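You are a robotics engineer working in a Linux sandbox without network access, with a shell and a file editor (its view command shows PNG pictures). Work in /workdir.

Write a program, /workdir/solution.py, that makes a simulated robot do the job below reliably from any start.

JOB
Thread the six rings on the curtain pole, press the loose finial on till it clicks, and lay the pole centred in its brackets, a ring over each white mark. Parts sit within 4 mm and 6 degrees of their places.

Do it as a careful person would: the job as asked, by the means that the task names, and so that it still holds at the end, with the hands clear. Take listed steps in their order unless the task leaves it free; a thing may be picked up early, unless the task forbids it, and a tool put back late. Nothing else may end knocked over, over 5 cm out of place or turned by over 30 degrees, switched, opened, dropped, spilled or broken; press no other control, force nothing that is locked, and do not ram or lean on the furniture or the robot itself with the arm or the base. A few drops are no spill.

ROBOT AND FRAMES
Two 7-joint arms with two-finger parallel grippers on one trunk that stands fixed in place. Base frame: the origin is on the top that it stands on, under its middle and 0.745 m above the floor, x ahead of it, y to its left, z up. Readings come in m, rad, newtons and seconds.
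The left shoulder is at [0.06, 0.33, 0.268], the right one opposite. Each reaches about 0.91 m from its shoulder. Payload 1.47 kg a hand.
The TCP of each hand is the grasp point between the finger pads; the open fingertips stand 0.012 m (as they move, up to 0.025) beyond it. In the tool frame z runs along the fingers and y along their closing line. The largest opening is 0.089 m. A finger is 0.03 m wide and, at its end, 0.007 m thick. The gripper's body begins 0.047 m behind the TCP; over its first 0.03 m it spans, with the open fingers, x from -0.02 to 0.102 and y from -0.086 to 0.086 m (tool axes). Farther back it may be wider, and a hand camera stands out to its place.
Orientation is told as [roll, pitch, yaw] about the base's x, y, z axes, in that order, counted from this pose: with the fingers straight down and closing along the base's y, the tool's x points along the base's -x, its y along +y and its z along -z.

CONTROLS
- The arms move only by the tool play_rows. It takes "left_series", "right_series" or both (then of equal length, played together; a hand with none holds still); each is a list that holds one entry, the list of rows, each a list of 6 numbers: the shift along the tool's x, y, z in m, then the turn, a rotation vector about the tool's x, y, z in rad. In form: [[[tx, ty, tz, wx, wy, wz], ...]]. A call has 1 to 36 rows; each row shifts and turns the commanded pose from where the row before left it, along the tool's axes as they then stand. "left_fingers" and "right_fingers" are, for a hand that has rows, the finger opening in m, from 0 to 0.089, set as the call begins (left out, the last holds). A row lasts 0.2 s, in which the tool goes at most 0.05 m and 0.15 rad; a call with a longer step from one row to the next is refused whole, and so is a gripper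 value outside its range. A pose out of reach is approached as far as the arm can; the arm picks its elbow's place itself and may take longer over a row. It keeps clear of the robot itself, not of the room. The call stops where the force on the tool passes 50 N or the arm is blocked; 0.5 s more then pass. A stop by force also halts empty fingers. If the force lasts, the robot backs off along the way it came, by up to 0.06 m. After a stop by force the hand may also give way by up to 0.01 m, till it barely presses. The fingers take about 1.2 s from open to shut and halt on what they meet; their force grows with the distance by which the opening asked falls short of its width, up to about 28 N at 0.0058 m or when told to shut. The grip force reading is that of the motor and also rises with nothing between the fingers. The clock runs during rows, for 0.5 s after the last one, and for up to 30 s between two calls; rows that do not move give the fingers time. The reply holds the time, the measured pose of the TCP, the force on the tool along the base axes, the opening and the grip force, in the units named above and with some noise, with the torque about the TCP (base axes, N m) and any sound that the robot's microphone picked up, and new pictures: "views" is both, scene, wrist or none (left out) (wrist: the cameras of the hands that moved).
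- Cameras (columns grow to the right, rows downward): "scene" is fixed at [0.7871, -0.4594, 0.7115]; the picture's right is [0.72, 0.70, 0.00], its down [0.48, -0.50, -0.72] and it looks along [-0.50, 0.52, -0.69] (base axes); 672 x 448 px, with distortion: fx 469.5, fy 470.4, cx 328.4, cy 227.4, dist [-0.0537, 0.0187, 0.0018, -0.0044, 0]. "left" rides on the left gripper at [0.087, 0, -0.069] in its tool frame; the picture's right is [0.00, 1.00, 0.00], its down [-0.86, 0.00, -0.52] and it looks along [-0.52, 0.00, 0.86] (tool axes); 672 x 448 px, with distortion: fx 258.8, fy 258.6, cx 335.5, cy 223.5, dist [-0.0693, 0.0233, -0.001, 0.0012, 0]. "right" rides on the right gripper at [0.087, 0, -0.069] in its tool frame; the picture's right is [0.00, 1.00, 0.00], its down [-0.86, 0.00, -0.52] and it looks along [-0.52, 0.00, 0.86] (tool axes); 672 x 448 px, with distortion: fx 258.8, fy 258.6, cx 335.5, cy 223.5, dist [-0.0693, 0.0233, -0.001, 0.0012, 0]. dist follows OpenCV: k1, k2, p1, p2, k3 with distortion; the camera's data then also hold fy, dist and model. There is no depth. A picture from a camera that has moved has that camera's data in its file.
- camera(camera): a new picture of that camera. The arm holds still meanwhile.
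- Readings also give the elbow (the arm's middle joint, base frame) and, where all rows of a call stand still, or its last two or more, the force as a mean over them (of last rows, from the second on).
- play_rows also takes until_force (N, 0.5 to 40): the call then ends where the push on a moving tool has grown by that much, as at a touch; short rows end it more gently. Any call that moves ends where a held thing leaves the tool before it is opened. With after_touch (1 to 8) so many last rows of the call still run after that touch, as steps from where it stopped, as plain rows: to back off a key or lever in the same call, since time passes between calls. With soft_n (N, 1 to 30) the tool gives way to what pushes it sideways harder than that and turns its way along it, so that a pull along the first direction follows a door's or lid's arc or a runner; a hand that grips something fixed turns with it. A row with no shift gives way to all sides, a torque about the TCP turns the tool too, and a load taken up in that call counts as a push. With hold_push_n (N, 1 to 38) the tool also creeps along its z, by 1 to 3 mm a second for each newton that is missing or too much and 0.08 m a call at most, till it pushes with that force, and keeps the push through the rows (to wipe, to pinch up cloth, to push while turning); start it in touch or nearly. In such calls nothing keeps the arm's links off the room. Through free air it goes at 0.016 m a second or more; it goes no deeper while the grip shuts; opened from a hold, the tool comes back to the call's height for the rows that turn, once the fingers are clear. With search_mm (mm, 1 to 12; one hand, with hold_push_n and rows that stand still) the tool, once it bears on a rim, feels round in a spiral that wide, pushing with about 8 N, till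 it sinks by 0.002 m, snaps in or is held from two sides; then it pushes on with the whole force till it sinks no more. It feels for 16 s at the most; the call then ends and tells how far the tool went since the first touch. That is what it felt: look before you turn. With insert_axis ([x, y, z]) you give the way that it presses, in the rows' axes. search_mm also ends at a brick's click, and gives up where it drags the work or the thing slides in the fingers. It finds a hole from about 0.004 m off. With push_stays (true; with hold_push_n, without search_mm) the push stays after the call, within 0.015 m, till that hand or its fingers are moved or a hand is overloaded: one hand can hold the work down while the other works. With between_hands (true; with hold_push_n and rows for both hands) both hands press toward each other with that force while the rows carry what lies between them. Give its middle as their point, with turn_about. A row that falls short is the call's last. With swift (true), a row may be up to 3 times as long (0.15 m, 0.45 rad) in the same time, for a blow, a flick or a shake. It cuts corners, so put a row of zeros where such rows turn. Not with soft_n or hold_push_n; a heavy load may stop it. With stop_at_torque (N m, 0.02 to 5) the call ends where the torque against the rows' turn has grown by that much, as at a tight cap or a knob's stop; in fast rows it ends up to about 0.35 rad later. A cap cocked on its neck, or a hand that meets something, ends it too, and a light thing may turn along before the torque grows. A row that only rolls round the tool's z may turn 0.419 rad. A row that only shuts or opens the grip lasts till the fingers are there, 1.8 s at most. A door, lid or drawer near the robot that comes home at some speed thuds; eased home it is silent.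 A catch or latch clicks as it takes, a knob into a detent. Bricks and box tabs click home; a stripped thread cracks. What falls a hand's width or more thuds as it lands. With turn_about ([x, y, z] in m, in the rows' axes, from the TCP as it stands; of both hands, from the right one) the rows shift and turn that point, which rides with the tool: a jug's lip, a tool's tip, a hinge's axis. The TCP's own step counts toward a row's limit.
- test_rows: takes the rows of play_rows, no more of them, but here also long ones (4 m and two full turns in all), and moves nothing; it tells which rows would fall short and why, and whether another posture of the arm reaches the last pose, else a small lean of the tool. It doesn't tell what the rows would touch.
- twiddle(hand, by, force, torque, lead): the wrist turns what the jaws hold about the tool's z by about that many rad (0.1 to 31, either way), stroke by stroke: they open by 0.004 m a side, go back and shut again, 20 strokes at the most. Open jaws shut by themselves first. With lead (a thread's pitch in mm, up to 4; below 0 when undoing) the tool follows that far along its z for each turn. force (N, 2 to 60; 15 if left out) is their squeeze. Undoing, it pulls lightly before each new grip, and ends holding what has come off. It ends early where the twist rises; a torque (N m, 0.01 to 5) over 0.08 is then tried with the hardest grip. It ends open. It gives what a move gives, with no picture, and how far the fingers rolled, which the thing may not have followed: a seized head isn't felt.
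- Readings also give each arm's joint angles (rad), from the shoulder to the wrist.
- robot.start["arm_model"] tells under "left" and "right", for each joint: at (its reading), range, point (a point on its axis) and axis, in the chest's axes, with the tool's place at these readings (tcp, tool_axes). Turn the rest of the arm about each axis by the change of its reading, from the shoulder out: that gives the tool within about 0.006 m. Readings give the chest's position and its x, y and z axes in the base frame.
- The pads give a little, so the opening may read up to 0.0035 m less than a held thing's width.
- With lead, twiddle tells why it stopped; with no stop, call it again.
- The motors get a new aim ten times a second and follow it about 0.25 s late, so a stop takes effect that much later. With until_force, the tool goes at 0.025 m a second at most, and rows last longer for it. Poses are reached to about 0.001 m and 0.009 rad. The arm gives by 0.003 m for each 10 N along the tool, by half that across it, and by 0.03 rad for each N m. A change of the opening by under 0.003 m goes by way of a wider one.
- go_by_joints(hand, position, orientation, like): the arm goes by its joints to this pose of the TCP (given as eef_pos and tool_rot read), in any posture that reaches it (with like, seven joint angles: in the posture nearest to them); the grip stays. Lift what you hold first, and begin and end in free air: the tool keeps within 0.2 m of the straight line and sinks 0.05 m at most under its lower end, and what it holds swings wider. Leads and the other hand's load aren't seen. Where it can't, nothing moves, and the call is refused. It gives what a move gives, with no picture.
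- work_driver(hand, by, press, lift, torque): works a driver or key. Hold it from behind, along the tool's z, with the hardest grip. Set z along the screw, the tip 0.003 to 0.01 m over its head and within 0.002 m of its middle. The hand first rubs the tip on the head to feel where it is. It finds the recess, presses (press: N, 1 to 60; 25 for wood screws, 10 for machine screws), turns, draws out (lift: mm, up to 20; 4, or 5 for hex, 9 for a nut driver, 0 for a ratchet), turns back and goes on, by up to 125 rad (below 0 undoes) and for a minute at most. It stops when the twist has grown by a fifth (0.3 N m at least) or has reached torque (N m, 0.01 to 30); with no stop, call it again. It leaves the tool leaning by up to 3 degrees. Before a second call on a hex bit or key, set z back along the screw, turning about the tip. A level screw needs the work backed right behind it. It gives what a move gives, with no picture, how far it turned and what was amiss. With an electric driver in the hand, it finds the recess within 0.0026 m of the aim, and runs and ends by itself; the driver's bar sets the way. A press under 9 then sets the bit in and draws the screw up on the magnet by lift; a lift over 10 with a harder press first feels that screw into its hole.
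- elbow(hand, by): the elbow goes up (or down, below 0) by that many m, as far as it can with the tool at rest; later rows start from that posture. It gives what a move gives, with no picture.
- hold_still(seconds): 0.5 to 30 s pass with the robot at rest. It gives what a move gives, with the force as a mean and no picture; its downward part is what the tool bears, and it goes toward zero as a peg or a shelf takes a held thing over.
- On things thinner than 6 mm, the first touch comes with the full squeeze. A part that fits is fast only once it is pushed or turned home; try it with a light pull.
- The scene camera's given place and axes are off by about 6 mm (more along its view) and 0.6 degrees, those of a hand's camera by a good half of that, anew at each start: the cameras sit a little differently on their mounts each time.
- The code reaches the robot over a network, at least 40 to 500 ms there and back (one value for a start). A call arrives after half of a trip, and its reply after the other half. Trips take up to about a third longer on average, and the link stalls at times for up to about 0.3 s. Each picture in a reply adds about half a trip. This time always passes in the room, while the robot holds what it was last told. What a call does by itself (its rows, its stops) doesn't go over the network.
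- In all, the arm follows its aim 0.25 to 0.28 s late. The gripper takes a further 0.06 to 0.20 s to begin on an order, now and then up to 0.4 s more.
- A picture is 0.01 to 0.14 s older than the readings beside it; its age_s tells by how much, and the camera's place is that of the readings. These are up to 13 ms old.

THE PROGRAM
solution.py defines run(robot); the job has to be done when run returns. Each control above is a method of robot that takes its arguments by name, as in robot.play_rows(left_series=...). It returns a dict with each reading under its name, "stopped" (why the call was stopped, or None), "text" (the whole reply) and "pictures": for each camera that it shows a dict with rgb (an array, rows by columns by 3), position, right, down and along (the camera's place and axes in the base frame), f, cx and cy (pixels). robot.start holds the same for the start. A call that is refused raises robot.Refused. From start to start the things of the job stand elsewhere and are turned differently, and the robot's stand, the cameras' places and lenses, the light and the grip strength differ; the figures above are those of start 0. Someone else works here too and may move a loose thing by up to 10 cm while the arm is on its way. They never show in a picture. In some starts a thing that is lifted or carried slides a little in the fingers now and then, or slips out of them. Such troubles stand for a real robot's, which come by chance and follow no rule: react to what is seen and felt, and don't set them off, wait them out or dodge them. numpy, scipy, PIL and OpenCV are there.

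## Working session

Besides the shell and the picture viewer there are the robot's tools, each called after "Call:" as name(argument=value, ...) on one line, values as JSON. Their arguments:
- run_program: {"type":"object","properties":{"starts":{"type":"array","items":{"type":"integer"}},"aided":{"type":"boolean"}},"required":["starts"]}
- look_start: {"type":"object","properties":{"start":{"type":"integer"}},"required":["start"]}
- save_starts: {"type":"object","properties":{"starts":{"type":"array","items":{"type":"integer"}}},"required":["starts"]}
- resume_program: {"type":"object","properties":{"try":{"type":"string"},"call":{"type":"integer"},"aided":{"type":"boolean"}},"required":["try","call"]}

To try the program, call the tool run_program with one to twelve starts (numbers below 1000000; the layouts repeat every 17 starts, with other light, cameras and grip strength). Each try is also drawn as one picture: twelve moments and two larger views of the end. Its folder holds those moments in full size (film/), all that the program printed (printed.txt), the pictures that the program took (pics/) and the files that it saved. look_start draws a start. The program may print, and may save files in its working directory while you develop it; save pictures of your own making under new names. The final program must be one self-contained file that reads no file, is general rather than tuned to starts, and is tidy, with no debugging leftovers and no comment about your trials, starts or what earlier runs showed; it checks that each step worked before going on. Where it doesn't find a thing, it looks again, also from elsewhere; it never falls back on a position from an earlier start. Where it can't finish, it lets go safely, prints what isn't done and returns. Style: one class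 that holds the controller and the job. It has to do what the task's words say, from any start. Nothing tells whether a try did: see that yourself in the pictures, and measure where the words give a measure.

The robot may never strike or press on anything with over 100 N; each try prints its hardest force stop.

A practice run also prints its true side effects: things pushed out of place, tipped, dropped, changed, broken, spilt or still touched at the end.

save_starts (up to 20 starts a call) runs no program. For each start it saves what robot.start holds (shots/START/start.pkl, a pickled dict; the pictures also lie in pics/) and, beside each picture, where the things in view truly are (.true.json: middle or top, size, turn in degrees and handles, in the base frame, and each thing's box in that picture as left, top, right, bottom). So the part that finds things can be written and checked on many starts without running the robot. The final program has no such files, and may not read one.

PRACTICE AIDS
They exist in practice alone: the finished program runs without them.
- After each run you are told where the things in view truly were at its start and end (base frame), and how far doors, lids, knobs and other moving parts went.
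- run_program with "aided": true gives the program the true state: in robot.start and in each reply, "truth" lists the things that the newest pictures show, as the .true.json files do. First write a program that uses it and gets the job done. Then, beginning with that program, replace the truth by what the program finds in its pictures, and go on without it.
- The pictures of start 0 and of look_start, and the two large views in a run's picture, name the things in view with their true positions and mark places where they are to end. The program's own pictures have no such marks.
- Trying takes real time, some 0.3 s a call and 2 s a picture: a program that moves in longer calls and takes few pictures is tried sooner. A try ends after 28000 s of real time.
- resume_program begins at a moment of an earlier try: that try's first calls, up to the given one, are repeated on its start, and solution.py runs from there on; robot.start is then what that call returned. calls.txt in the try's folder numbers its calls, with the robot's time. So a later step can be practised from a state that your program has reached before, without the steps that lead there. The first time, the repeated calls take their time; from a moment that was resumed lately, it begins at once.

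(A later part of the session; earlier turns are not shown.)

```bash
cd /workdir && cmp solution.py tmp/solution_051.py && wc -l dev/p1.py dev/p2.py solution.py && sed -n 1,420p dev/p1.py
```

```text
   509 dev/p1.py
   862 dev/p2.py
  1371 solution.py
  2742 total
"""Thread six rings on a curtain pole, press its finial on and lay it centred in its brackets.

The left hand spears the row of rings with the pole and holds it while the right hand presses
the finial on. The right hand then spreads the rings over the marks. All places come from the
wrist cameras, which are first calibrated on the batten's marks. Lengths are in metres.
"""
from collections import Counter
from types import SimpleNamespace

import cv2
import numpy as np
from scipy.spatial.transform import Rotation

X, Y, Z = np.eye(3)
DEG = np.pi / 180

# The robot.
LEFT, RIGHT = 'left', 'right'
SIDE = {LEFT: 1, RIGHT: -1}
SHOULDERS = {hand: np.array([0.06, 0.33 * side, 0.268]) for hand, side in SIDE.items()}
WRIST = 0.247
DOWN = np.diag([-1.0, 1.0, -1.0])
CAMERA = np.array([0.087, 0.0, -0.069])
OPEN = 0.089
FINGERTIP = 0.025
GIVE = 0.0008  # how far the two arms together yield to a newton between them
FINGER = np.array([(x, y, z) for x in (-0.015, 0, 0.015) for y in (0.0, 0.008) for z in (0.024, 0.01, -0.01)])
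PALM = np.array([(x, y, -0.047) for x in np.linspace(-0.02, 0.102, 7) for y in np.linspace(-0.06, 0.06, 7)])

# The board and the batten. Places count from the batten's middle. The round parts of a bracket are
# (x, y, z, radius); table, board, batten, ring holders, brackets and rests are blocks (middle, half size).
BOARD_TOP = 0.009
MARK_TOP = 0.0275
MARKS = np.array([-0.175, -0.09, -0.03, 0.03, 0.09, 0.175])
FORK = 0.15
SEAT = 0.075
BRACKET = ([(0.012 * np.cos(a), 0.012 * np.sin(a), 0.03, 0.006) for a in np.arange(12) * 30 * DEG]
           + [(0, 0, z, 0.007) for z in np.arange(0.03, 0.065, 0.005)]
           + [(x, 0, z, 0.006) for x in (-0.009, 0.009) for z in np.arange(0.067, 0.088, 0.005)])
RACK = 0.042 * (np.arange(6) - 2.5)
REST = 0.136
BLOCKS = np.array([(0, 0, 0, 2, 2, 0), (0.05, 0, 0, 0.15, 0.39, BOARD_TOP), (0, 0, 0, 0.03, 0.23, 0.027)]
                  + [(0.05, 0.33, 0, 0.125, 0.03, 0.03)]
                  + [(0, y, 0, 0.016, 0.016, 0.088) for y in (-FORK, FORK)]
                  + [(REST, y, 0, 0.017, 0.008, 0.036) for y in (-0.13, 0.13)])
ROLLS = np.arange(-180, 180) * DEG

# The parts, as rods (from, to, radius), balls and rims (at, radius) and rings (at) on an axis.
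# The pole's axis points from its middle to the tip, the finial's from its ball to its mouth.
TIP, COLLAR, BALL = 0.21, 0.192, 0.231
MOUTH, SOCKET = BALL - COLLAR, TIP - COLLAR
POLE_RADIUS, BALL_RADIUS, RING_RADIUS, TUBE, EYELET = 0.008, 0.017, 0.018, 0.0035, 0.026
SAG = RING_RADIUS - TUBE - POLE_RADIUS
RING = [('ring', 0)]
BEAD = [('ball', 0, BALL_RADIUS)]
SHAFT = [('rod', -COLLAR, COLLAR, POLE_RADIUS)]
BARE_END = [('rod', COLLAR, TIP - 0.002, POLE_RADIUS), ('rim', TIP, POLE_RADIUS - 0.0005)]
FINIAL = BEAD + [('rod', 0.023, MOUTH - 0.002, 0.0115), ('rim', MOUTH, 0.0113)]
FIXED_END, CAPPED_END = ([('ball', s * BALL, BALL_RADIUS), ('rim', s * COLLAR, 0.0113),
                          ('rod', s * (COLLAR + 0.002), s * (TIP - 0.002), 0.0115)] for s in (-1, 1))

# The patch of table that is searched, as a top view.
CELL = 0.003
GRID = np.stack(np.meshgrid(np.arange(0, 0.8, CELL), np.arange(-0.9, 0.7, CELL), [0], indexing='ij'), -1)[:, :, 0]


# ---------------------------------------------------------------- geometry

def vec(*values):
    return np.array(values, float)


def norm(v):
    return np.linalg.norm(v, axis=-1)


def unit(v):
    return v / (norm(v)[..., None] + 1e-12)


def turn(rotvec):
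    return Rotation.from_rotvec(rotvec).as_matrix()


def angle_of(matrix):
    return Rotation.from_matrix(matrix).magnitude()


def frame(axis, up=None):
    """Axes whose first is the given one and whose third lies toward up."""
    if up is None:
        up = Z if abs(axis[2]) < 0.9 else X
    side = unit(np.cross(up, axis))
    return np.column_stack([axis, side, np.cross(axis, side)])


def circle(axis, count, toward=None, reach=np.pi):
    """Radial and tangential unit vectors round an axis, as far as reach to both sides of a direction."""
    angle = reach * ((np.arange(count)[:, None] + 0.5) * 2 / count - 1)
    _, side, up = frame(axis, toward).T
    return up * np.cos(angle) - side * np.sin(angle), -side * np.cos(angle) - up * np.sin(angle)


def body(origin, axis):
    """The place of a part that is round about one axis."""
    return SimpleNamespace(origin=np.asarray(origin, float), axis=unit(np.asarray(axis, float)))


def facing(yaw, pitch=0.0):
    """Tool axes for a yaw and a lean of the fingers toward the camera's side, in degrees."""
    return turn(Z * yaw * DEG) @ turn(Y * pitch * DEG) @ DOWN


def yaw_and_lean(hand, position, axes):
    """Split tool axes into a lean and a yaw that is counted within the range of the wrist."""
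    _, _, qz, qw = Rotation.from_matrix(axes @ DOWN).as_quat()
    bearing = np.arctan2(*(position - SHOULDERS[hand])[1::-1])
    yaw = bearing + (2 * np.arctan2(qz, qw) - bearing) % (2 * np.pi)
    return yaw, Rotation.from_matrix(turn(-Z * yaw) @ axes @ DOWN).as_rotvec(), yaw - bearing


def elbow_room(hand, position, axes):
    """The shift of the tool away from the shoulder that keeps the elbow from folding back toward the walls."""
    wrist = position - WRIST * axes[:, 2]
    outward = (wrist - SHOULDERS[hand]) * (1, 1, 0)
    least = np.interp(wrist[2], (0.28, 0.4, 0.55), (0.23, 0.31, 0.35)) + 0.04 * (hand == LEFT)
    return unit(outward) * max(least - norm(outward), 0)


# ---------------------------------------------------------------- pictures

def ramp(values, low, high):
    return np.clip((values - low) / (high - low), 0, 1).astype(np.float32)


def thin(image, width):
    """How far each pixel stands out as part of something narrower than so many pixels."""
    return cv2.morphologyEx(image, cv2.MORPH_TOPHAT, np.ones((width, width), np.uint8))


def make_view(camera, picture, balance=None):
    """A picture with its camera and with maps of how much each pixel looks like brass, wire, ring wood or a mark.

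    Colours count from balance, the hue of the blue board, which is read from the picture if it is not given.
    """
    rgb = picture['rgb'].astype(np.float32)
    log = np.log(cv2.GaussianBlur(rgb, (0, 0), 0.6) + 4)
    red, blue = log[..., 0] - log[..., 1], log[..., 2] - log[..., 1]
    if balance is None:
        bright = rgb[..., 1] > np.percentile(rgb[..., 1], 30)
        board = bright & (red < np.percentile(red[bright], 3) + 0.08)
        balance = np.median(red[board]), np.median(blue[board])
    red, blue = red - balance[0], blue - balance[1]
    brass = ramp(-blue - 1.6 * np.maximum(red - 0.4, 0), 0.65, 0.95)
    gleam = cv2.morphologyEx(brass, cv2.MORPH_CLOSE, np.ones((11, 11), np.uint8)) * ramp(rgb[..., 0], 200, 230)
    maps = dict(brass=np.maximum(brass, gleam),
                wire=ramp(thin(-blue - 0.5 * log[..., 2], 7), 0.15, 0.8),
                wood=ramp(red + 0.25 * (blue + 0.55), 0.47, 0.62),
                white=ramp(thin(log[..., 2], 15), 0.3, 1.3))
    return SimpleNamespace(camera=camera, rgb=rgb, maps=maps, balance=balance, eye=vec(*picture['position']),
                           axes=np.column_stack([picture['right'], picture['down'], picture['along']]),
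                           focal=vec(picture['f'], picture.get('fy', picture['f'])),
                           centre=vec(picture['cx'], picture['cy']), dist=picture.get('dist', np.zeros(5)))


def remounted(view, error):
    """The view with its camera shifted and turned by six numbers in its own axes."""
    return SimpleNamespace(**{**vars(view), 'eye': view.eye + view.axes @ error[:3],
                              'axes': view.axes @ turn(error[3:])})


def seen_from(view, position, axes):
    """The view with its camera given in the axes of a tool."""
    return SimpleNamespace(**{**vars(view), 'eye': (view.eye - position) @ axes, 'axes': axes.T @ view.axes})


def project(view, points):
    local = (points - view.eye) @ view.axes
    depth = np.maximum(local[..., 2], 1e-3)
    x, y = np.clip(local[..., 0] / depth, -3, 3), np.clip(local[..., 1] / depth, -3, 3)
    k1, k2, p1, p2, k3 = view.dist
    r2 = x * x + y * y
    gain = np.maximum(1 + r2 * (k1 + r2 * (k2 + r2 * k3)), 0.7)
    return view.centre + view.focal * np.stack([x * gain + 2 * p1 * x * y + p2 * (r2 + 2 * x * x),
                                                y * gain + 2 * p2 * x * y + p1 * (r2 + 2 * y * y)], -1)


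def in_picture(view, pixels):
    return np.all((pixels >= 3) & (pixels <= vec(*view.rgb.shape[1::-1]) - 4), -1)


def sample(image, pixels):
    pixels = pixels.astype(np.float32)
    return cv2.remap(image, pixels[..., 0], pixels[..., 1], cv2.INTER_LINEAR)


def without(view, points, radii):
    """The view with balls round these points blanked."""
    keep = np.ones(view.rgb.shape[:2], np.float32)
    for point, radius in zip(points, np.broadcast_to(radii, len(points))):
        if (point - view.eye) @ view.axes[:, 2] > 0.03:
            edge = project(view, point + radius * circle(unit(view.eye - point), 12)[0])
            cv2.fillConvexPoly(keep, np.round(edge).astype(np.int32), 0)
    return SimpleNamespace(**{**vars(view), 'maps': {name: like * keep for name, like in view.maps.items()}})


def match(view, colour, height, inside, outside, step=2):
    """Find a flat pattern of points in the view: its score, middle and heading (within 90 degrees of x)."""
    top = cv2.GaussianBlur(sample(view.maps[colour], project(view, GRID + height * Z)), (0, 0), 0.6)
    points = np.array(inside + outside) / CELL
    weights = np.r_[np.full(len(inside), 1 / len(inside)), np.full(len(outside), -1 / len(outside))]
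    half = int(norm(points).max()) + 1
    best = (-np.inf, None, None)
    for heading in np.arange(-90, 90, step) * DEG:
        kernel = np.zeros((2 * half + 1, 2 * half + 1), np.float32)
        np.add.at(kernel, tuple(np.round(turn(Z * heading)[:2, :2] @ points.T).astype(int) + half), weights)
        scores = cv2.filter2D(top, -1, kernel, borderType=cv2.BORDER_CONSTANT)
        if scores.max() > best[0]:
            best = (scores.max(), GRID[np.unravel_index(scores.argmax(), scores.shape)] + height * Z, heading)
    return best


# ---------------------------------------------------------------- outlines

def outline(eye, centres, tangents, radius):
    """Where a tube through these centres ends as seen from the eye, and the outward normals there."""
    toward = eye - centres
    toward = toward - tangents * (toward * tangents).sum(-1, keepdims=True)
    lean = np.minimum(radius / norm(toward), 1)[..., None]
    normals = unit(toward) * lean + np.cross(tangents, unit(toward)) * np.sqrt(1 - lean ** 2)
    return centres + radius * normals, normals


def silhouette(eye, origin, axis, shape):
    """Outline points and normals of a shape, of a ring only on its near side. origin may be a stack of places."""
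    parts = []
    for kind, at, *size in shape:
        centre = origin[..., None, :] + at * axis
        toward = unit(eye - centre.reshape(-1, 3).mean(0))
        if kind == 'rod':
            steps = np.linspace(0, size[0] - at, int(abs(size[0] - at) / 0.003) + 2)[:, None]
            parts += [outline(eye, centre + steps * axis, sense * axis, size[1]) for sense in (1, -1)]
        elif kind == 'ball':
            parts.append(outline(eye, centre, circle(toward, 48)[1], size[0]))
        elif kind == 'rim':
            radial, tangents = circle(axis, 32)
            sense = np.sign((eye - centre) @ axis)[..., None]
            parts.append(outline(eye, centre + size[0] * radial, sense * tangents, 0))
        else:
            radial, tangents = circle(axis, 24, toward, 100 * DEG)
            parts += [outline(eye, centre + RING_RADIUS * radial, sense * tangents, TUBE) for sense in (1, -1)]
    return tuple(np.concatenate(part, -2) for part in zip(*parts))


def contrast(views, colour, shape, origins, axis):
    """For each origin, how much more of the colour lies just inside the shape's outline than just outside."""
    total, count = 0, 0
    for view in views:
        points, normals = silhouette(view.eye, np.reshape(origins, (-1, 3)), axis, shape)
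        inner, outer = project(view, points - 0.003 * normals), project(view, points + 0.002 * normals)
        seen = in_picture(view, inner) & in_picture(view, outer)
        total = total + ((sample(view.maps[colour], inner) - sample(view.maps[colour], outer)) * seen).sum(1)
        count = count + seen.sum(1)
    return total / np.sqrt(np.maximum(count, 1) * max(count.max(), 0.3 * points.shape[1]))


def best_place(views, colour, shape, origins, axes):
    """The body with the highest contrast among these origins and axes, and that contrast."""
    origins = np.reshape(origins, (-1, 3))
    scores = np.array([contrast(views, colour, shape, origins, axis) for axis in axes])
    i, k = np.unravel_index(scores.argmax(), scores.shape)
    return body(origins[k], axes[i]), scores[i, k]


def best_of(finds):
    """Of several pairs of a thing and its score, the best."""
    return max(finds, key=lambda find: find[1])


def find_edges(view, pixels, normals, colour, span):
    """Along each normal, the offset of the edge where the colour ends, and how sure it is."""
    steps = np.arange(-span - 2, span + 2.01, 0.5)
    at = pixels[:, None] + steps[:, None] * normals[:, None]
    rgb, like = sample(view.rgb, at), sample(view.maps[colour], at)
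    slope = norm(rgb[:, 2:] - rgb[:, :-2])
    slope = (slope[:, :-2] + 2 * slope[:, 1:-1] + slope[:, 2:]) / 4
    fall, steps = np.maximum(like[:, :-8] - like[:, 8:], 0), steps[4:-4]
    best = (np.sqrt(slope[:, 2:-2]) * fall * np.exp(-0.5 * (steps / span) ** 2)).argmax(1)
    rows = np.arange(len(pixels))
    peak = slope[rows[:, None], best[:, None] + np.arange(5)]
    peak = np.maximum(peak - 0.5 * peak.max(1, keepdims=True), 0) + 1e-6
    offsets = steps[best] + peak @ np.linspace(-1, 1, 5) / peak.sum(1)
    return offsets, ramp(fall[rows, best], 0.2, 0.6) * in_picture(view, pixels)


def adjust(outlines, sigma, colour, spans):
    """Fit corrections x, each expected within its sigma, so that outlines(x) lie on edges of the colour.

    outlines(x) lists (view, points, normals). Returns x and the share of points in sight that met an edge.
    """
    def pixels(scaled):
        return np.vstack([project(view, points) for view, points, _ in outlines(scaled * sigma)])

    sigma = np.asarray(sigma, float)
    x, ones = np.zeros(len(sigma)), np.eye(len(sigma))
    for span in spans:
        edges, normals, in_sight = [], [], 0
        for view, points, planes in outlines(x * sigma):
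            at = project(view, points)
            normals.append(unit((planes @ view.axes)[:, :2]))
            edges.append(find_edges(view, at, normals[-1], colour, span))
            in_sight += in_picture(view, at).sum()
        (offsets, sure), normals, base = np.hstack(edges), np.vstack(normals), pixels(x)
        slopes = np.column_stack([((pixels(x + 1e-3 * one) - base) * normals).sum(1) / 1e-3 for one in ones])
        step = np.zeros(len(x))
        for scale in np.geomspace(2 * span, max(1.0, span / 4), 6):
            weighted = slopes.T * sure / (1 + ((offsets - slopes @ step) / scale) ** 2) ** 2
            step = np.linalg.solve(weighted @ slopes + ones, weighted @ offsets - x)
        x += step
    return x * sigma, ((sure > 0.3) & (np.abs(offsets - slopes @ step) < 1.2)).sum() / max(in_sight, 20)


def refine(views, colour, shape, guess, shift, tilt, spans, discord=1e-6):
    """Fit a body's outline. Returns the body and the share of the outline that was met.

    shift (along, sideways, up) and tilt (sideways, up) say how far off the guess may be, and discord how far
    another camera may disagree with that of the first view.
    """
    axes = frame(guess.axis)
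    inset = 0.0005 if colour == 'brass' else 0.0

    def placed(x):
        return body(guess.origin + axes @ x[:3], guess.axis + axes[:, 1:] @ x[3:5])

    def outlines(x):
        part = placed(x)
        origins = [part.origin + x[6:] * (view.camera != views[0].camera) for view in views]
        found = [(view, *silhouette(view.eye, origin, part.axis, shape)) for view, origin in zip(views, origins)]
        return [(view, points - (inset + x[5]) * normals, normals) for view, points, normals in found]

    sigma = [*np.broadcast_to(shift, 3), *np.broadcast_to(tilt, 2), 0.0002] + [discord] * 3
    x, support = adjust(outlines, sigma, colour, spans)
    return placed(x), support


# ---------------------------------------------------------------- the things of the job

def see_batten(view):
    """The batten's rough middle and heading, from its marks."""
    across = np.linspace(-0.02, 0.02, 5)
    score, middle, heading = match(view, 'white', MARK_TOP, [(x, y) for y in MARKS for x in across],
                                   [(x, y + d) for y in MARKS for x in across for d in (-0.012, 0.012)])
    return vec(*middle[:2], heading) if score > 0.25 else None


def fit_batten(views, batten, spans, calibrate=()):
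    """Refine the batten's x, y and heading, and with them the mounts of the cameras that are named."""
    edge = [(x, 0.002 * s, -s, 0) for s in (1, -1) for x in np.linspace(-0.021, 0.021, 8)]
    edge += [(0.025 * s, y, 0, s) for s in (1, -1) for y in (-0.0004, 0, 0.0004)]
    points = np.array([(x, y + mark, MARK_TOP) for mark in MARKS for x, y, _, _ in edge])
    tangents = np.array([(tx, ty, 0) for _ in MARKS for _, _, tx, ty in edge], float)

    def mounts(x):
        return dict(zip(calibrate, x[3:].reshape(-1, 6)))

    def outlines(x):
        axes = turn(Z * (batten[2] + x[2]))
        placed = points @ axes.T + vec(*(batten[:2] + x[:2]), 0)
        seen = [remounted(view, mounts(x).get(view.camera, np.zeros(6))) for view in views]
        return [(view, *outline(view.eye, placed, tangents @ axes.T, 0.0)) for view in seen]

    x, support = adjust(outlines, [0.01, 0.01, 0.03] + ([0.003] * 3 + [0.008] * 3) * len(calibrate), 'white', spans)
    return batten + x[:3], mounts(x), support


def see_rack(view):
    """The rough place of the row of rings."""
    across = np.linspace(-0.012, 0.012, 5)
    score, middle, heading = match(view, 'wood', BOARD_TOP + 1.8 * RING_RADIUS, [(x, y) for x in RACK for y in across],
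                                   [(x + d, y) for x in RACK for y in across for d in (-0.021, 0.021)], 3)
    return body((*middle[:2], BOARD_TOP + RING_RADIUS + TUBE), turn(Z * heading) @ X) if score > 0.25 else None


def fit_rack(views, guess):
    """The row of standing rings, and how many of them are seen in it."""
    shape = [('ring', at) for at in RACK]
    steps = np.arange(-0.012, 0.0121, 0.002)
    rack, _ = best_place(views, 'wood', shape, [guess.origin + (x, y, 0) for x in steps for y in steps], [guess.axis])
    rack, _ = refine(views, 'wood', shape, rack, (0.003, 0.003, 1e-5), (0.03, 1e-5), (4, 3, 2))
    return rack, contrast(views, 'wood', RING, rack.origin + RACK[:, None] * rack.axis, rack.axis)


def see_pole(view, height):
    """The pole's rough middle and line."""
    along = np.arange(-0.21, 0.211, 0.01)
    score, middle, heading = match(view, 'brass', height, [(0, y) for y in along],
                                   [(x, y) for y in along for x in (-0.024, 0.024)])
    return body(middle, turn(Z * heading) @ Y) if score > 0.3 else None


def fit_pole(views, guess, far_end):
    """The pole near a rough line: first two stretches of its shaft, then its ends. None if it isn't there."""
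    side = frame(guess.axis)[:, 1]
    stretches = []
    for at in (-0.11, 0.11):
        origins = [(guess.origin + at * guess.axis + x * side) * (1, 1, 0) + z * Z
                   for x in np.arange(-0.051, 0.052, 0.003) for z in np.arange(0.014, 0.11, 0.003)]
        stretches.append(best_place(views, 'brass', [('rod', -0.05, 0.05, POLE_RADIUS)], origins, [guess.axis])[0])
    line = body((stretches[0].origin + stretches[1].origin) / 2, stretches[1].origin - stretches[0].origin)
    line, _ = refine(views, 'brass', SHAFT, line, (1e-5, 0.005, 0.005), 0.05, (8, 4, 2))
    origins = line.origin + np.arange(-0.1, 0.1, 0.002)[:, None] * line.axis
    senses = (1,) if far_end is CAPPED_END else (1, -1)
    pole, score = best_place(views, 'brass', FIXED_END + far_end, origins, [s * line.axis for s in senses])
    pole, support = refine(views, 'brass', SHAFT + FIXED_END + far_end, pole, 0.003, 0.02, (4, 2, 2))
    return pole if score > 0.25 and support > 0.4 else None


def fit_held_pole(views, guess, far_end, pivot):
    """The pole in a hand, in which it may have slid, or tipped about the pivot, and how much of it is seen there."""
    def refined(start, doubt):
```

```bash
cd /workdir && sed -n 420,509p dev/p1.py && sed -n 1,330p dev/p2.py
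```

```text
    def refined(start, doubt):
        pole, support = refine(views, 'brass', shape, start, 0.005, 0.05, (10, 6, 3, 2, 2))
        return pole, support - doubt

    shape = SHAFT + FIXED_END + far_end
    tips = (turn(pivot.axis * angle * DEG) for angle in np.arange(-24, 24.1, 1.5))
    tipped, _ = best_of(best_place(views, 'brass', shape, pivot.origin + tip @ (guess.origin - pivot.origin),
                                   [tip @ guess.axis]) for tip in tips)
    return best_of([refined(guess, 0), refined(tipped, 0.01)])


def tube_of(ring, toward=None, reach=np.pi):
    """Points in a ring's wood."""
    return ring.origin + RING_RADIUS * circle(ring.axis, 48, toward, reach)[0]


def fit_rings(views, pole):
    """The rings on the pole, from its fixed finial to its tip. Each is sought in what the others leave unexplained."""
    places = np.arange(-COLLAR, TIP, 0.0015)
    origins = pole.origin + places[:, None] * pole.axis
    origins[:, 2] = np.maximum(origins[:, 2] - SAG, BOARD_TOP + RING_RADIUS + TUBE)
    axes = [turn(Z * skew * DEG) @ pole.axis for skew in (0, -15, 15, -30, 30)]
    rings, rest, free = [], views, np.ones(len(places), bool)
    for _ in MARKS:
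        guess, score = best_place(rest, 'wood', RING, origins[free], axes)
        if score < 0.15:
            break
        ring, _ = refine(views, 'wood', RING, guess, (0.003, 0.001, 0.001), 0.2, (4, 3, 2, 2))
        ring.place, ring.score = (ring.origin - pole.origin) @ pole.axis, score
        rings.append(ring)
        free &= np.abs(places - ring.place) > 1.7 * TUBE
        rest = [without(view, tube_of(ring, unit(view.eye - ring.origin), 100 * DEG), TUBE + 0.001) for view in rest]
    return sorted(rings, key=lambda ring: ring.place)


def eyelet_scores(views, ring):
    """For each of the ROLLS of a ring from hanging with its eyelet down, how clearly the eyelet is seen there."""
    axis, side, up = frame(unit(ring.axis * (1, 1, 0))).T
    centres = ring.origin + EYELET * (np.sin(ROLLS)[:, None] * side - np.cos(ROLLS)[:, None] * up)
    radial = circle(axis, 16)[0]
    scores = 0
    for view in views:
        wire, beside = (sample(view.maps['wire'], project(view, centres[:, None] + radius * radial)).mean(1)
                        for radius in (0.0028, 0.0065))
        scores = scores + np.maximum(wire - beside, 0)
    return scores


def fit_eyelets(views, rings):
    """Give each ring its roll, which is sought near the roll that they have in common."""
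    views = [without(view, np.vstack([tube_of(ring) for ring in rings]), TUBE + 0.0003) for view in views]
    scores = np.array([eyelet_scores(views, ring) for ring in rings])
    common = ROLLS[scores.sum(0).argmax()]
    for ring, own in zip(rings, scores * (np.cos(ROLLS - common) > np.cos(70 * DEG))):
        ring.roll = ROLLS[own.argmax()] if own.max() > 0.25 else common


def see_finial(view):
    """The rough place of the most compact patch of brass."""
    radial = circle(Z, 12)[0][:, :2]
    score, middle, _ = match(view, 'brass', 0.04, [p for r in (0.005, 0.012) for p in r * radial],
                             list(0.034 * radial), 180)
    return middle if score > 0.35 else None


def fit_finial(views, guess):
    """The finial, standing or lying, near a rough place."""
    steps = np.arange(-0.045, 0.046, 0.003)
    origins = [(guess[0] + x, guess[1] + y, z) for x in steps for y in steps for z in np.arange(0.017, 0.07, 0.004)]
    ball, score = best_place(views, 'brass', BEAD, origins, [Z])
    ball, _ = refine(views, 'brass', BEAD, ball, 0.004, 1e-5, (5, 3, 2))
    if ball.origin[2] > MOUTH - 0.004:
        axes, tilt = [-Z], 1e-5
    else:
        axes, tilt = [unit(way - dip * Z) for way in circle(Z, 60)[0] for dip in (0.15, 0.4, -0.1)], 0.1
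    finial, _ = best_place(views, 'brass', FINIAL[1:], ball.origin, axes)
    finial, _ = refine(views, 'brass', FINIAL, finial, 0.002, tilt, (4, 2, 2))
    return finial if score > 0.45 else None


def fit_held_finial(own, others, guess):
    """The finial in a hand, from its own camera, in which only the background changes, and from other views."""
    view = SimpleNamespace(**{**vars(own[0]), 'maps': {'brass': np.minimum(*(seen.maps['brass'] for seen in own))}})
    views, steps = [view] + others, np.arange(-0.008, 0.0081, 0.002)
    ball, _ = best_place(views, 'brass', BEAD, [guess.origin + (x, 0, z) for x in steps for z in steps], [Z])
    tilts = np.tan(np.arange(-52, 53, 4) * DEG)
    finial, _ = best_place(views, 'brass', FINIAL[1:], ball.origin,
                           [unit(frame(guess.axis) @ (1, side, up)) for side in tilts for up in tilts])
    finial, support = refine(views, 'brass', FINIAL, finial, 0.002, 0.1, (6, 4, 3, 2, 2), 0.0015)
    return finial if support > 0.25 else None


def ring_aims(places, shift):
    """The places on the pole nearest to the marks that the rings can slide to while it lies shifted so."""
    stops = vec(-COLLAR - 0.003, -FORK - shift, FORK - shift, COLLAR + 0.003)
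    bays = np.searchsorted(stops[1:3], places)
    aims = np.clip(MARKS, stops[bays] + 0.013, stops[bays + 1] - 0.013)
    for bay in range(3):
        group = np.flatnonzero(bays == bay)
        for k in group[1:]:
            aims[k] = max(aims[k], aims[k - 1] + 0.025)
        for n, k in enumerate(group[::-1]):
            aims[k] = min(aims[k], stops[bay + 1] - 0.013 - 0.025 * n)
    return aims


def strays(places):
    """Which rings would be on the wrong side of a bracket, or on one, if the pole lay centred."""
    beyond = (np.abs(places) - FORK) * np.where(np.abs(MARKS) > FORK, 1, -1)
    return (beyond < 0.011) | ((np.abs(MARKS) > FORK) & (places * MARKS < 0))


def choose_shift(places, failed):
    """How far off centre to lay the pole: not at all once every ring is on its own side of the brackets."""
    def cost(shift):
        room = np.abs(np.abs(places + shift) - FORK).min()
        crowding = 1000 * max(0.0115 - room, 0) + 100 * max(0.015 - room, 0)
        doubt = 0.6 * sum(abs(shift - other) < 0.01 for other in failed)
        if strays(places).any():
            return crowding + doubt + strays(ring_aims(places, shift)).sum() - 5 * abs(shift)
        return crowding + doubt + 110 * abs(shift)

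    return min(np.arange(-32, 33) / 1000, key=cost)


def stroke(axes, about, angle):
    """Tool axes at the start and end of a turn by that angle, which lies mostly on its positive side."""
    return [turn(about * (0.2 * abs(angle) + part * angle)) @ axes for part in (-0.5, 0.5)]


# ---------------------------------------------------------------- the robot at work

class CurtainPoleJob:
    """The controller and the job. A step that goes wrong raises RuntimeError and is tried again."""

    def __init__(self, robot):
        self.robot = robot
        self.readings = dict(robot.start)
        self.mounts = {}
        self.balances = {}
        self.batten = None
        self.held = {LEFT: None, RIGHT: None}
        self.rack = None
        self.pole = None
        self.finial = None
        self.finial_grip = None
        self.ring_places = None
        self.bank = 0.0
        self.failed_shifts = []
        self.clicked = False
        self.capped = False
        self.laid = False
        self.rollings = 0
        self.ring_passes = 0
        self.setbacks = Counter()

    # ------------------------------------------------------------ moving

    def call(self, control, **arguments):
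        """Use a control, keep its readings, follow what the hands hold and notice what has left them."""
        try:
            reply = getattr(self.robot, control)(**arguments)
        except self.robot.Refused as refusal:
            raise RuntimeError(f'the robot refused a move ({refusal})') from refusal
        self.readings.update(reply)
        self.clicked |= 'snap' in reply['text'] or 'click' in reply['text']
        for hand, part in self.held.items():
            if part and self.readings[hand + '_width'] < 0.6 * part.width:
                self.held[hand] = None
                raise RuntimeError(f'the {hand} hand lost what it held')
        if self.held[LEFT]:
            self.pole = self.where_held(LEFT)
        if self.held[RIGHT]:
            self.finial = self.where_held(RIGHT)
        return reply

    def pose(self, hand):
        axes = Rotation.from_euler('xyz', self.readings[hand + '_tool_rot']).as_matrix() @ DOWN
        return vec(*self.readings[hand + '_eef_pos']), axes

    def at(self, x, y, z):
        """A place given from the batten's middle: ahead, to the left, and above the table."""
        return vec(*self.batten[:2], 0) + self.heading() @ vec(x, y, z)

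    def place_of(self, points):
        return (points - self.at(0, 0, 0)) @ self.heading()

    def heading(self):
        return turn(Z * self.batten[2])

    def way(self, hand, goal, axes, point):
        """The straight way of a point of the tool, turning as the wrist allows: length, angle and poses along it."""
        position, start_axes = self.pose(hand)
        start = position + start_axes @ point
        yaw0, lean0, _ = yaw_and_lean(hand, position, start_axes)
        yaw1, lean1, _ = yaw_and_lean(hand, goal - axes @ point, axes)
        swing = abs(yaw1 - yaw0) + norm(lean1 - lean0)

        def pose_at(part):
            turned = turn(Z * (yaw0 + part * (yaw1 - yaw0))) @ turn(lean0 + part * (lean1 - lean0)) @ DOWN
            return start + part * (goal - start) - turned @ point, turned

        return norm(goal - start) + swing * norm(point), swing, pose_at

    def rows_to(self, hand, goal, axes, point, step):
        length, swing, pose_at = self.way(hand, goal, axes, point)
        count = int(max(length / step, swing / min(0.14, 0.03 + 3 * step))) + 1
        poses = [self.pose(hand)] + [pose_at((k + 1) / count) for k in range(count)]
        return [[*((there - here) @ now).tolist(), *Rotation.from_matrix(now.T @ then).as_rotvec().tolist()]
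                for (here, now), (there, then) in zip(poses, poses[1:])] + [[0.0] * 6]

    def miss(self, hand, goal, axes, point):
        position, now = self.pose(hand)
        return norm(position + now @ point - goal) + 0.15 * angle_of(now.T @ axes)

    def play(self, hand, rows, **options):
        """Play any number of rows. Returns False where something felt in the hand ended them."""
        for first in range(0, len(rows), 36):
            stop = self.call('play_rows', **{hand + '_series': [rows[first:first + 36]]}, **options)['stopped']
            if stop and ('as was asked' in stop or 'left the tool' in stop):
                return False
            if stop:
                raise RuntimeError(f'the {hand} arm was stopped ({stop})')
        return True

    def raise_elbow(self, hand):
        """Put the elbow back up where it has swung out to one side."""
        position, axes = self.pose(hand)
        across = unit(np.cross(Z, position - WRIST * axes[:, 2] - SHOULDERS[hand]))
        if abs((self.readings[hand + '_elbow'] - SHOULDERS[hand]) @ across) > 0.035:
            self.call('elbow', hand=hand, by=0.2)

    def cruise(self, hand, goal, axes, point, step, options):
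        """Cover all but the last stretch of a long way, keeping the elbow up and in front."""
        for _ in range(8):
            length, swing, pose_at = self.way(hand, goal, axes, point)
            stretches = np.ceil(max(length / 0.22, swing / 1.0))
            if length > 0.1 or swing > 0.5:
                self.raise_elbow(hand)
            if stretches < 2:
                return
            position, turned = pose_at(1 / stretches)
            position = position + elbow_room(hand, position, turned)
            self.play(hand, self.rows_to(hand, position, turned, 0 * Z, step)[:-1], **options)

    def move(self, hand, goal, axes=None, point=0 * Z, step=0.045, touch=None, fingers=None, exact=False, strict=True):
        """Take a point of the tool to the goal. Returns False where a touch of that many newtons ended the move.

        One reading may be noise, so a touch counts once it is felt again at the same place.
        """
        axes = self.pose(hand)[1] if axes is None else axes
        options = {} if fingers is None else {hand + '_fingers': fingers}
        if touch:
            options['until_force'] = touch
        elif step > 0.02:
            self.cruise(hand, goal, axes, point, step, options)
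        touches = []
        for _ in range(3 if exact else 1):
            while not self.play(hand, self.rows_to(hand, goal, axes, point, step), **options):
                touches.append(self.pose(hand)[0])
                if len(touches) > 3 or (len(touches) > 1 and norm(touches[-1] - touches[-2]) < 0.0025):
                    return False
            if touches or self.miss(hand, goal, axes, point) < 0.0005:
                break
        if strict and self.miss(hand, goal, axes, point) > 0.02:
            raise RuntimeError(f'the {hand} arm fell short')
        return True

    def shift(self, hand, by, **options):
        return self.move(hand, self.pose(hand)[0] + by, **options)

    def rise(self, hand, step):
        """Lift the hand from among the things."""
        position, axes = self.pose(hand)
        if position[2] < 0.125:
            above = position * (1, 1, 0) + 0.15 * Z
            self.move(hand, above + elbow_room(hand, above, axes), step=step, strict=False)

    def travel(self, hand, goal, axes, point=0 * Z, **options):
        self.rise(hand, 0.02)
        return self.move(hand, goal, axes, point, **options)

    def park(self, hand):
        """Take a hand out of the other one's way; a pole with rings goes low over the empty ring holders."""
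        if hand == RIGHT or not self.held[LEFT]:
            place = self.at(0.1, -0.42, 0.25) if hand == RIGHT else self.at(0.54 - self.batten[0], 0.42, 0.23)
            self.travel(hand, place, facing(180), strict=False, step=0.03 if self.held[hand] else 0.045)
        elif self.ring_places is not None and not self.over_holders():
            self.hold_pole_across()
            self.hold_pole_across(0.33, 0.09)

    def set_fingers(self, hand, opening):
        self.call('play_rows', **{hand + '_series': [[[0.0] * 6]], hand + '_fingers': opening})
        return self.readings[hand + '_width']

    def release(self, hand, opening):
        """Open the fingers and draw them back."""
        self.held[hand] = None
        self.set_fingers(hand, opening)
        self.shift(hand, -0.06 * self.pose(hand)[1][:, 2], step=0.02)

    def note_held(self, hand, part):
        """Keep a part's place in the axes of the hand that holds it."""
        position, axes = self.pose(hand)
        self.held[hand] = body((part.origin - position) @ axes, part.axis @ axes)
        self.held[hand].width = self.readings[hand + '_width']

    def where_held(self, hand):
        position, axes = self.pose(hand)
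        return body(position + axes @ self.held[hand].origin, axes @ self.held[hand].axis)

    # ------------------------------------------------------------ looking

    def look(self, camera):
        view = make_view(camera, self.call('camera', camera=camera)['pictures'][camera], self.balances.get(camera))
        return remounted(view, self.mounts.get(camera, np.zeros(6)))

    def look_from(self, hand, eye, axes):
        eye = eye + elbow_room(hand, eye - axes @ CAMERA, axes)
        self.travel(hand, eye, axes, CAMERA, strict=False, fingers=None if self.held[hand] else OPEN)
        return self.look(hand)

    def look_over(self, hand, eye, yaw=180, pitch=0):
        """A picture from a place and at a yaw that count from the batten."""
        return self.look_from(hand, self.at(*eye), self.heading() @ facing(yaw, pitch))

    def search(self, hand, near=None):
        """Overviews from one place after another, the first above where the thing should be."""
        if near is not None:
            yield self.look_from(hand, vec(near[0] + 0.08, near[1], 0.32), facing(180))
        for x, y in ((0.16, 0.3), (0.16, 0.0), (0.04, 0.4), (0.02, 0.1), (0.12, -0.15)):
            yield self.look_over(hand, (x, SIDE[hand] * y, 0.36))
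        yield self.look('scene')

    def find_batten(self):
        for x, y in ((0.46, -0.12), (0.52, -0.28), (0.5, 0.02), (0.38, -0.12), (0.6, -0.15)):
            view = self.look_from(RIGHT, vec(x, y, 0.38), facing(180))
            guess = see_batten(view)
            if guess is not None:
                batten, _, support = fit_batten([view], guess, (8, 5, 3, 2))
                if support > 0.4:
                    self.batten, self.balances[RIGHT] = batten, view.balance
                    return
        raise RuntimeError('the batten was not found')

    def check_batten(self, views):
        """Follow the batten, which is loose, in pictures that show most of its marks."""
        batten, _, support = fit_batten(views, self.batten, (6, 3, 2))
        if support < 0.35:
            self.park(LEFT)
            self.find_batten()
            raise RuntimeError('the batten was no longer where it had been')
        self.batten = batten

    def survey(self):
        """Turn both hands to the middle of their range, find the batten and calibrate the cameras on its marks."""
        for hand, position in ((RIGHT, [0.38, -0.5, 0.28]), (LEFT, [0.42, 0.25, 0.28])):
            self.call('go_by_joints', hand=hand, position=position, orientation=[0.0, 0.0, np.pi],
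                      like=[0, 0, 0, 2.1, 0, 1.2, 0])
        self.find_batten()
        views = []
        for hand in (RIGHT, LEFT):
            views.append(self.look_over(hand, (0.05, 0, 0.3)))
            self.balances[hand] = views[-1].balance
            views += [self.look_over(hand, (0.01, -0.12, 0.23), 90), self.look_over(hand, (0.14, 0, 0.22), 180, -20),
                      self.look_over(hand, (0.01, 0.12, 0.23), 270)]
            self.park(hand)
        batten, mounts, support = fit_batten(views, self.batten, (10, 10, 6, 4, 2, 2), (LEFT, RIGHT))
        if support < 0.5:
            raise RuntimeError('the cameras could not be calibrated')
        self.batten, self.mounts = batten, mounts

    def find_rack(self):
        """Find the row of six standing rings. Its axis is made to point to the robot."""
        for view in self.search(LEFT, self.at(0.1, 0.3, 0)):
            guess = see_rack(view)
            if guess is None:
                continue
            views = [self.look_from(LEFT, guess.origin + eye, facing(yaw))
                     for eye, yaw in (((0.0, 0.0, 0.2), 270), ((0.14, -0.02, 0.2), 180))]
            rack, scores = fit_rack(views, guess)
            if scores.min() > 0.2:
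                self.rack = body(rack.origin, -rack.axis)
                return
        raise RuntimeError('six rings standing in a row were not found')

    def far_end(self):
        return CAPPED_END if self.capped else BARE_END

    def find_pole(self):
        """Find the pole wherever it lies. Returns the pictures that it was measured in."""
        for view in self.search(LEFT, self.at(0.1, 0, 0) if self.pole is None else self.pole.origin):
            guess = see_pole(view, 0.04)
            if guess is None:
                continue
            yaw = np.degrees(np.arctan2(-guess.axis[0], guess.axis[1]))
            axes, ahead = facing(180 + yaw), turn(Z * yaw * DEG) @ X
            middle = guess.origin * (1, 1, 0) + 0.03 * guess.axis
            views = [self.look_from(LEFT, middle + x * ahead + z * Z, axes) for x, z in ((0.11, 0.27), (0.0, 0.31))]
            pole = fit_pole(views, guess, self.far_end())
            if pole:
                self.pole = pole
                return views
        raise RuntimeError('the pole was not found')

    def find_rings(self, views):
        rings = fit_rings(views, self.pole)
        if len(rings) < len(MARKS):
            raise RuntimeError(f'only {len(rings)} rings were seen on the pole')
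        self.ring_places = np.array([ring.place for ring in rings])
        return rings

    def loose_brass(self, view, margin):
        """The view without the brass of the brackets and the pole, and a margin round them."""
        places = np.arange(-BALL, BALL if self.capped else TIP, 0.004)
        radii = np.select([np.abs(places) > TIP + 0.012, np.abs(places) > COLLAR], [BALL_RADIUS, 0.012], POLE_RADIUS)
        view = without(view, self.pole.origin + places[:, None] * self.pole.axis, radii + margin)
        parts = np.array([(x, fork + y, z, radius) for fork in (-FORK, FORK) for x, y, z, radius in BRACKET])
        return without(view, np.array([self.at(*part[:3]) for part in parts]), parts[:, 3] + margin)
```

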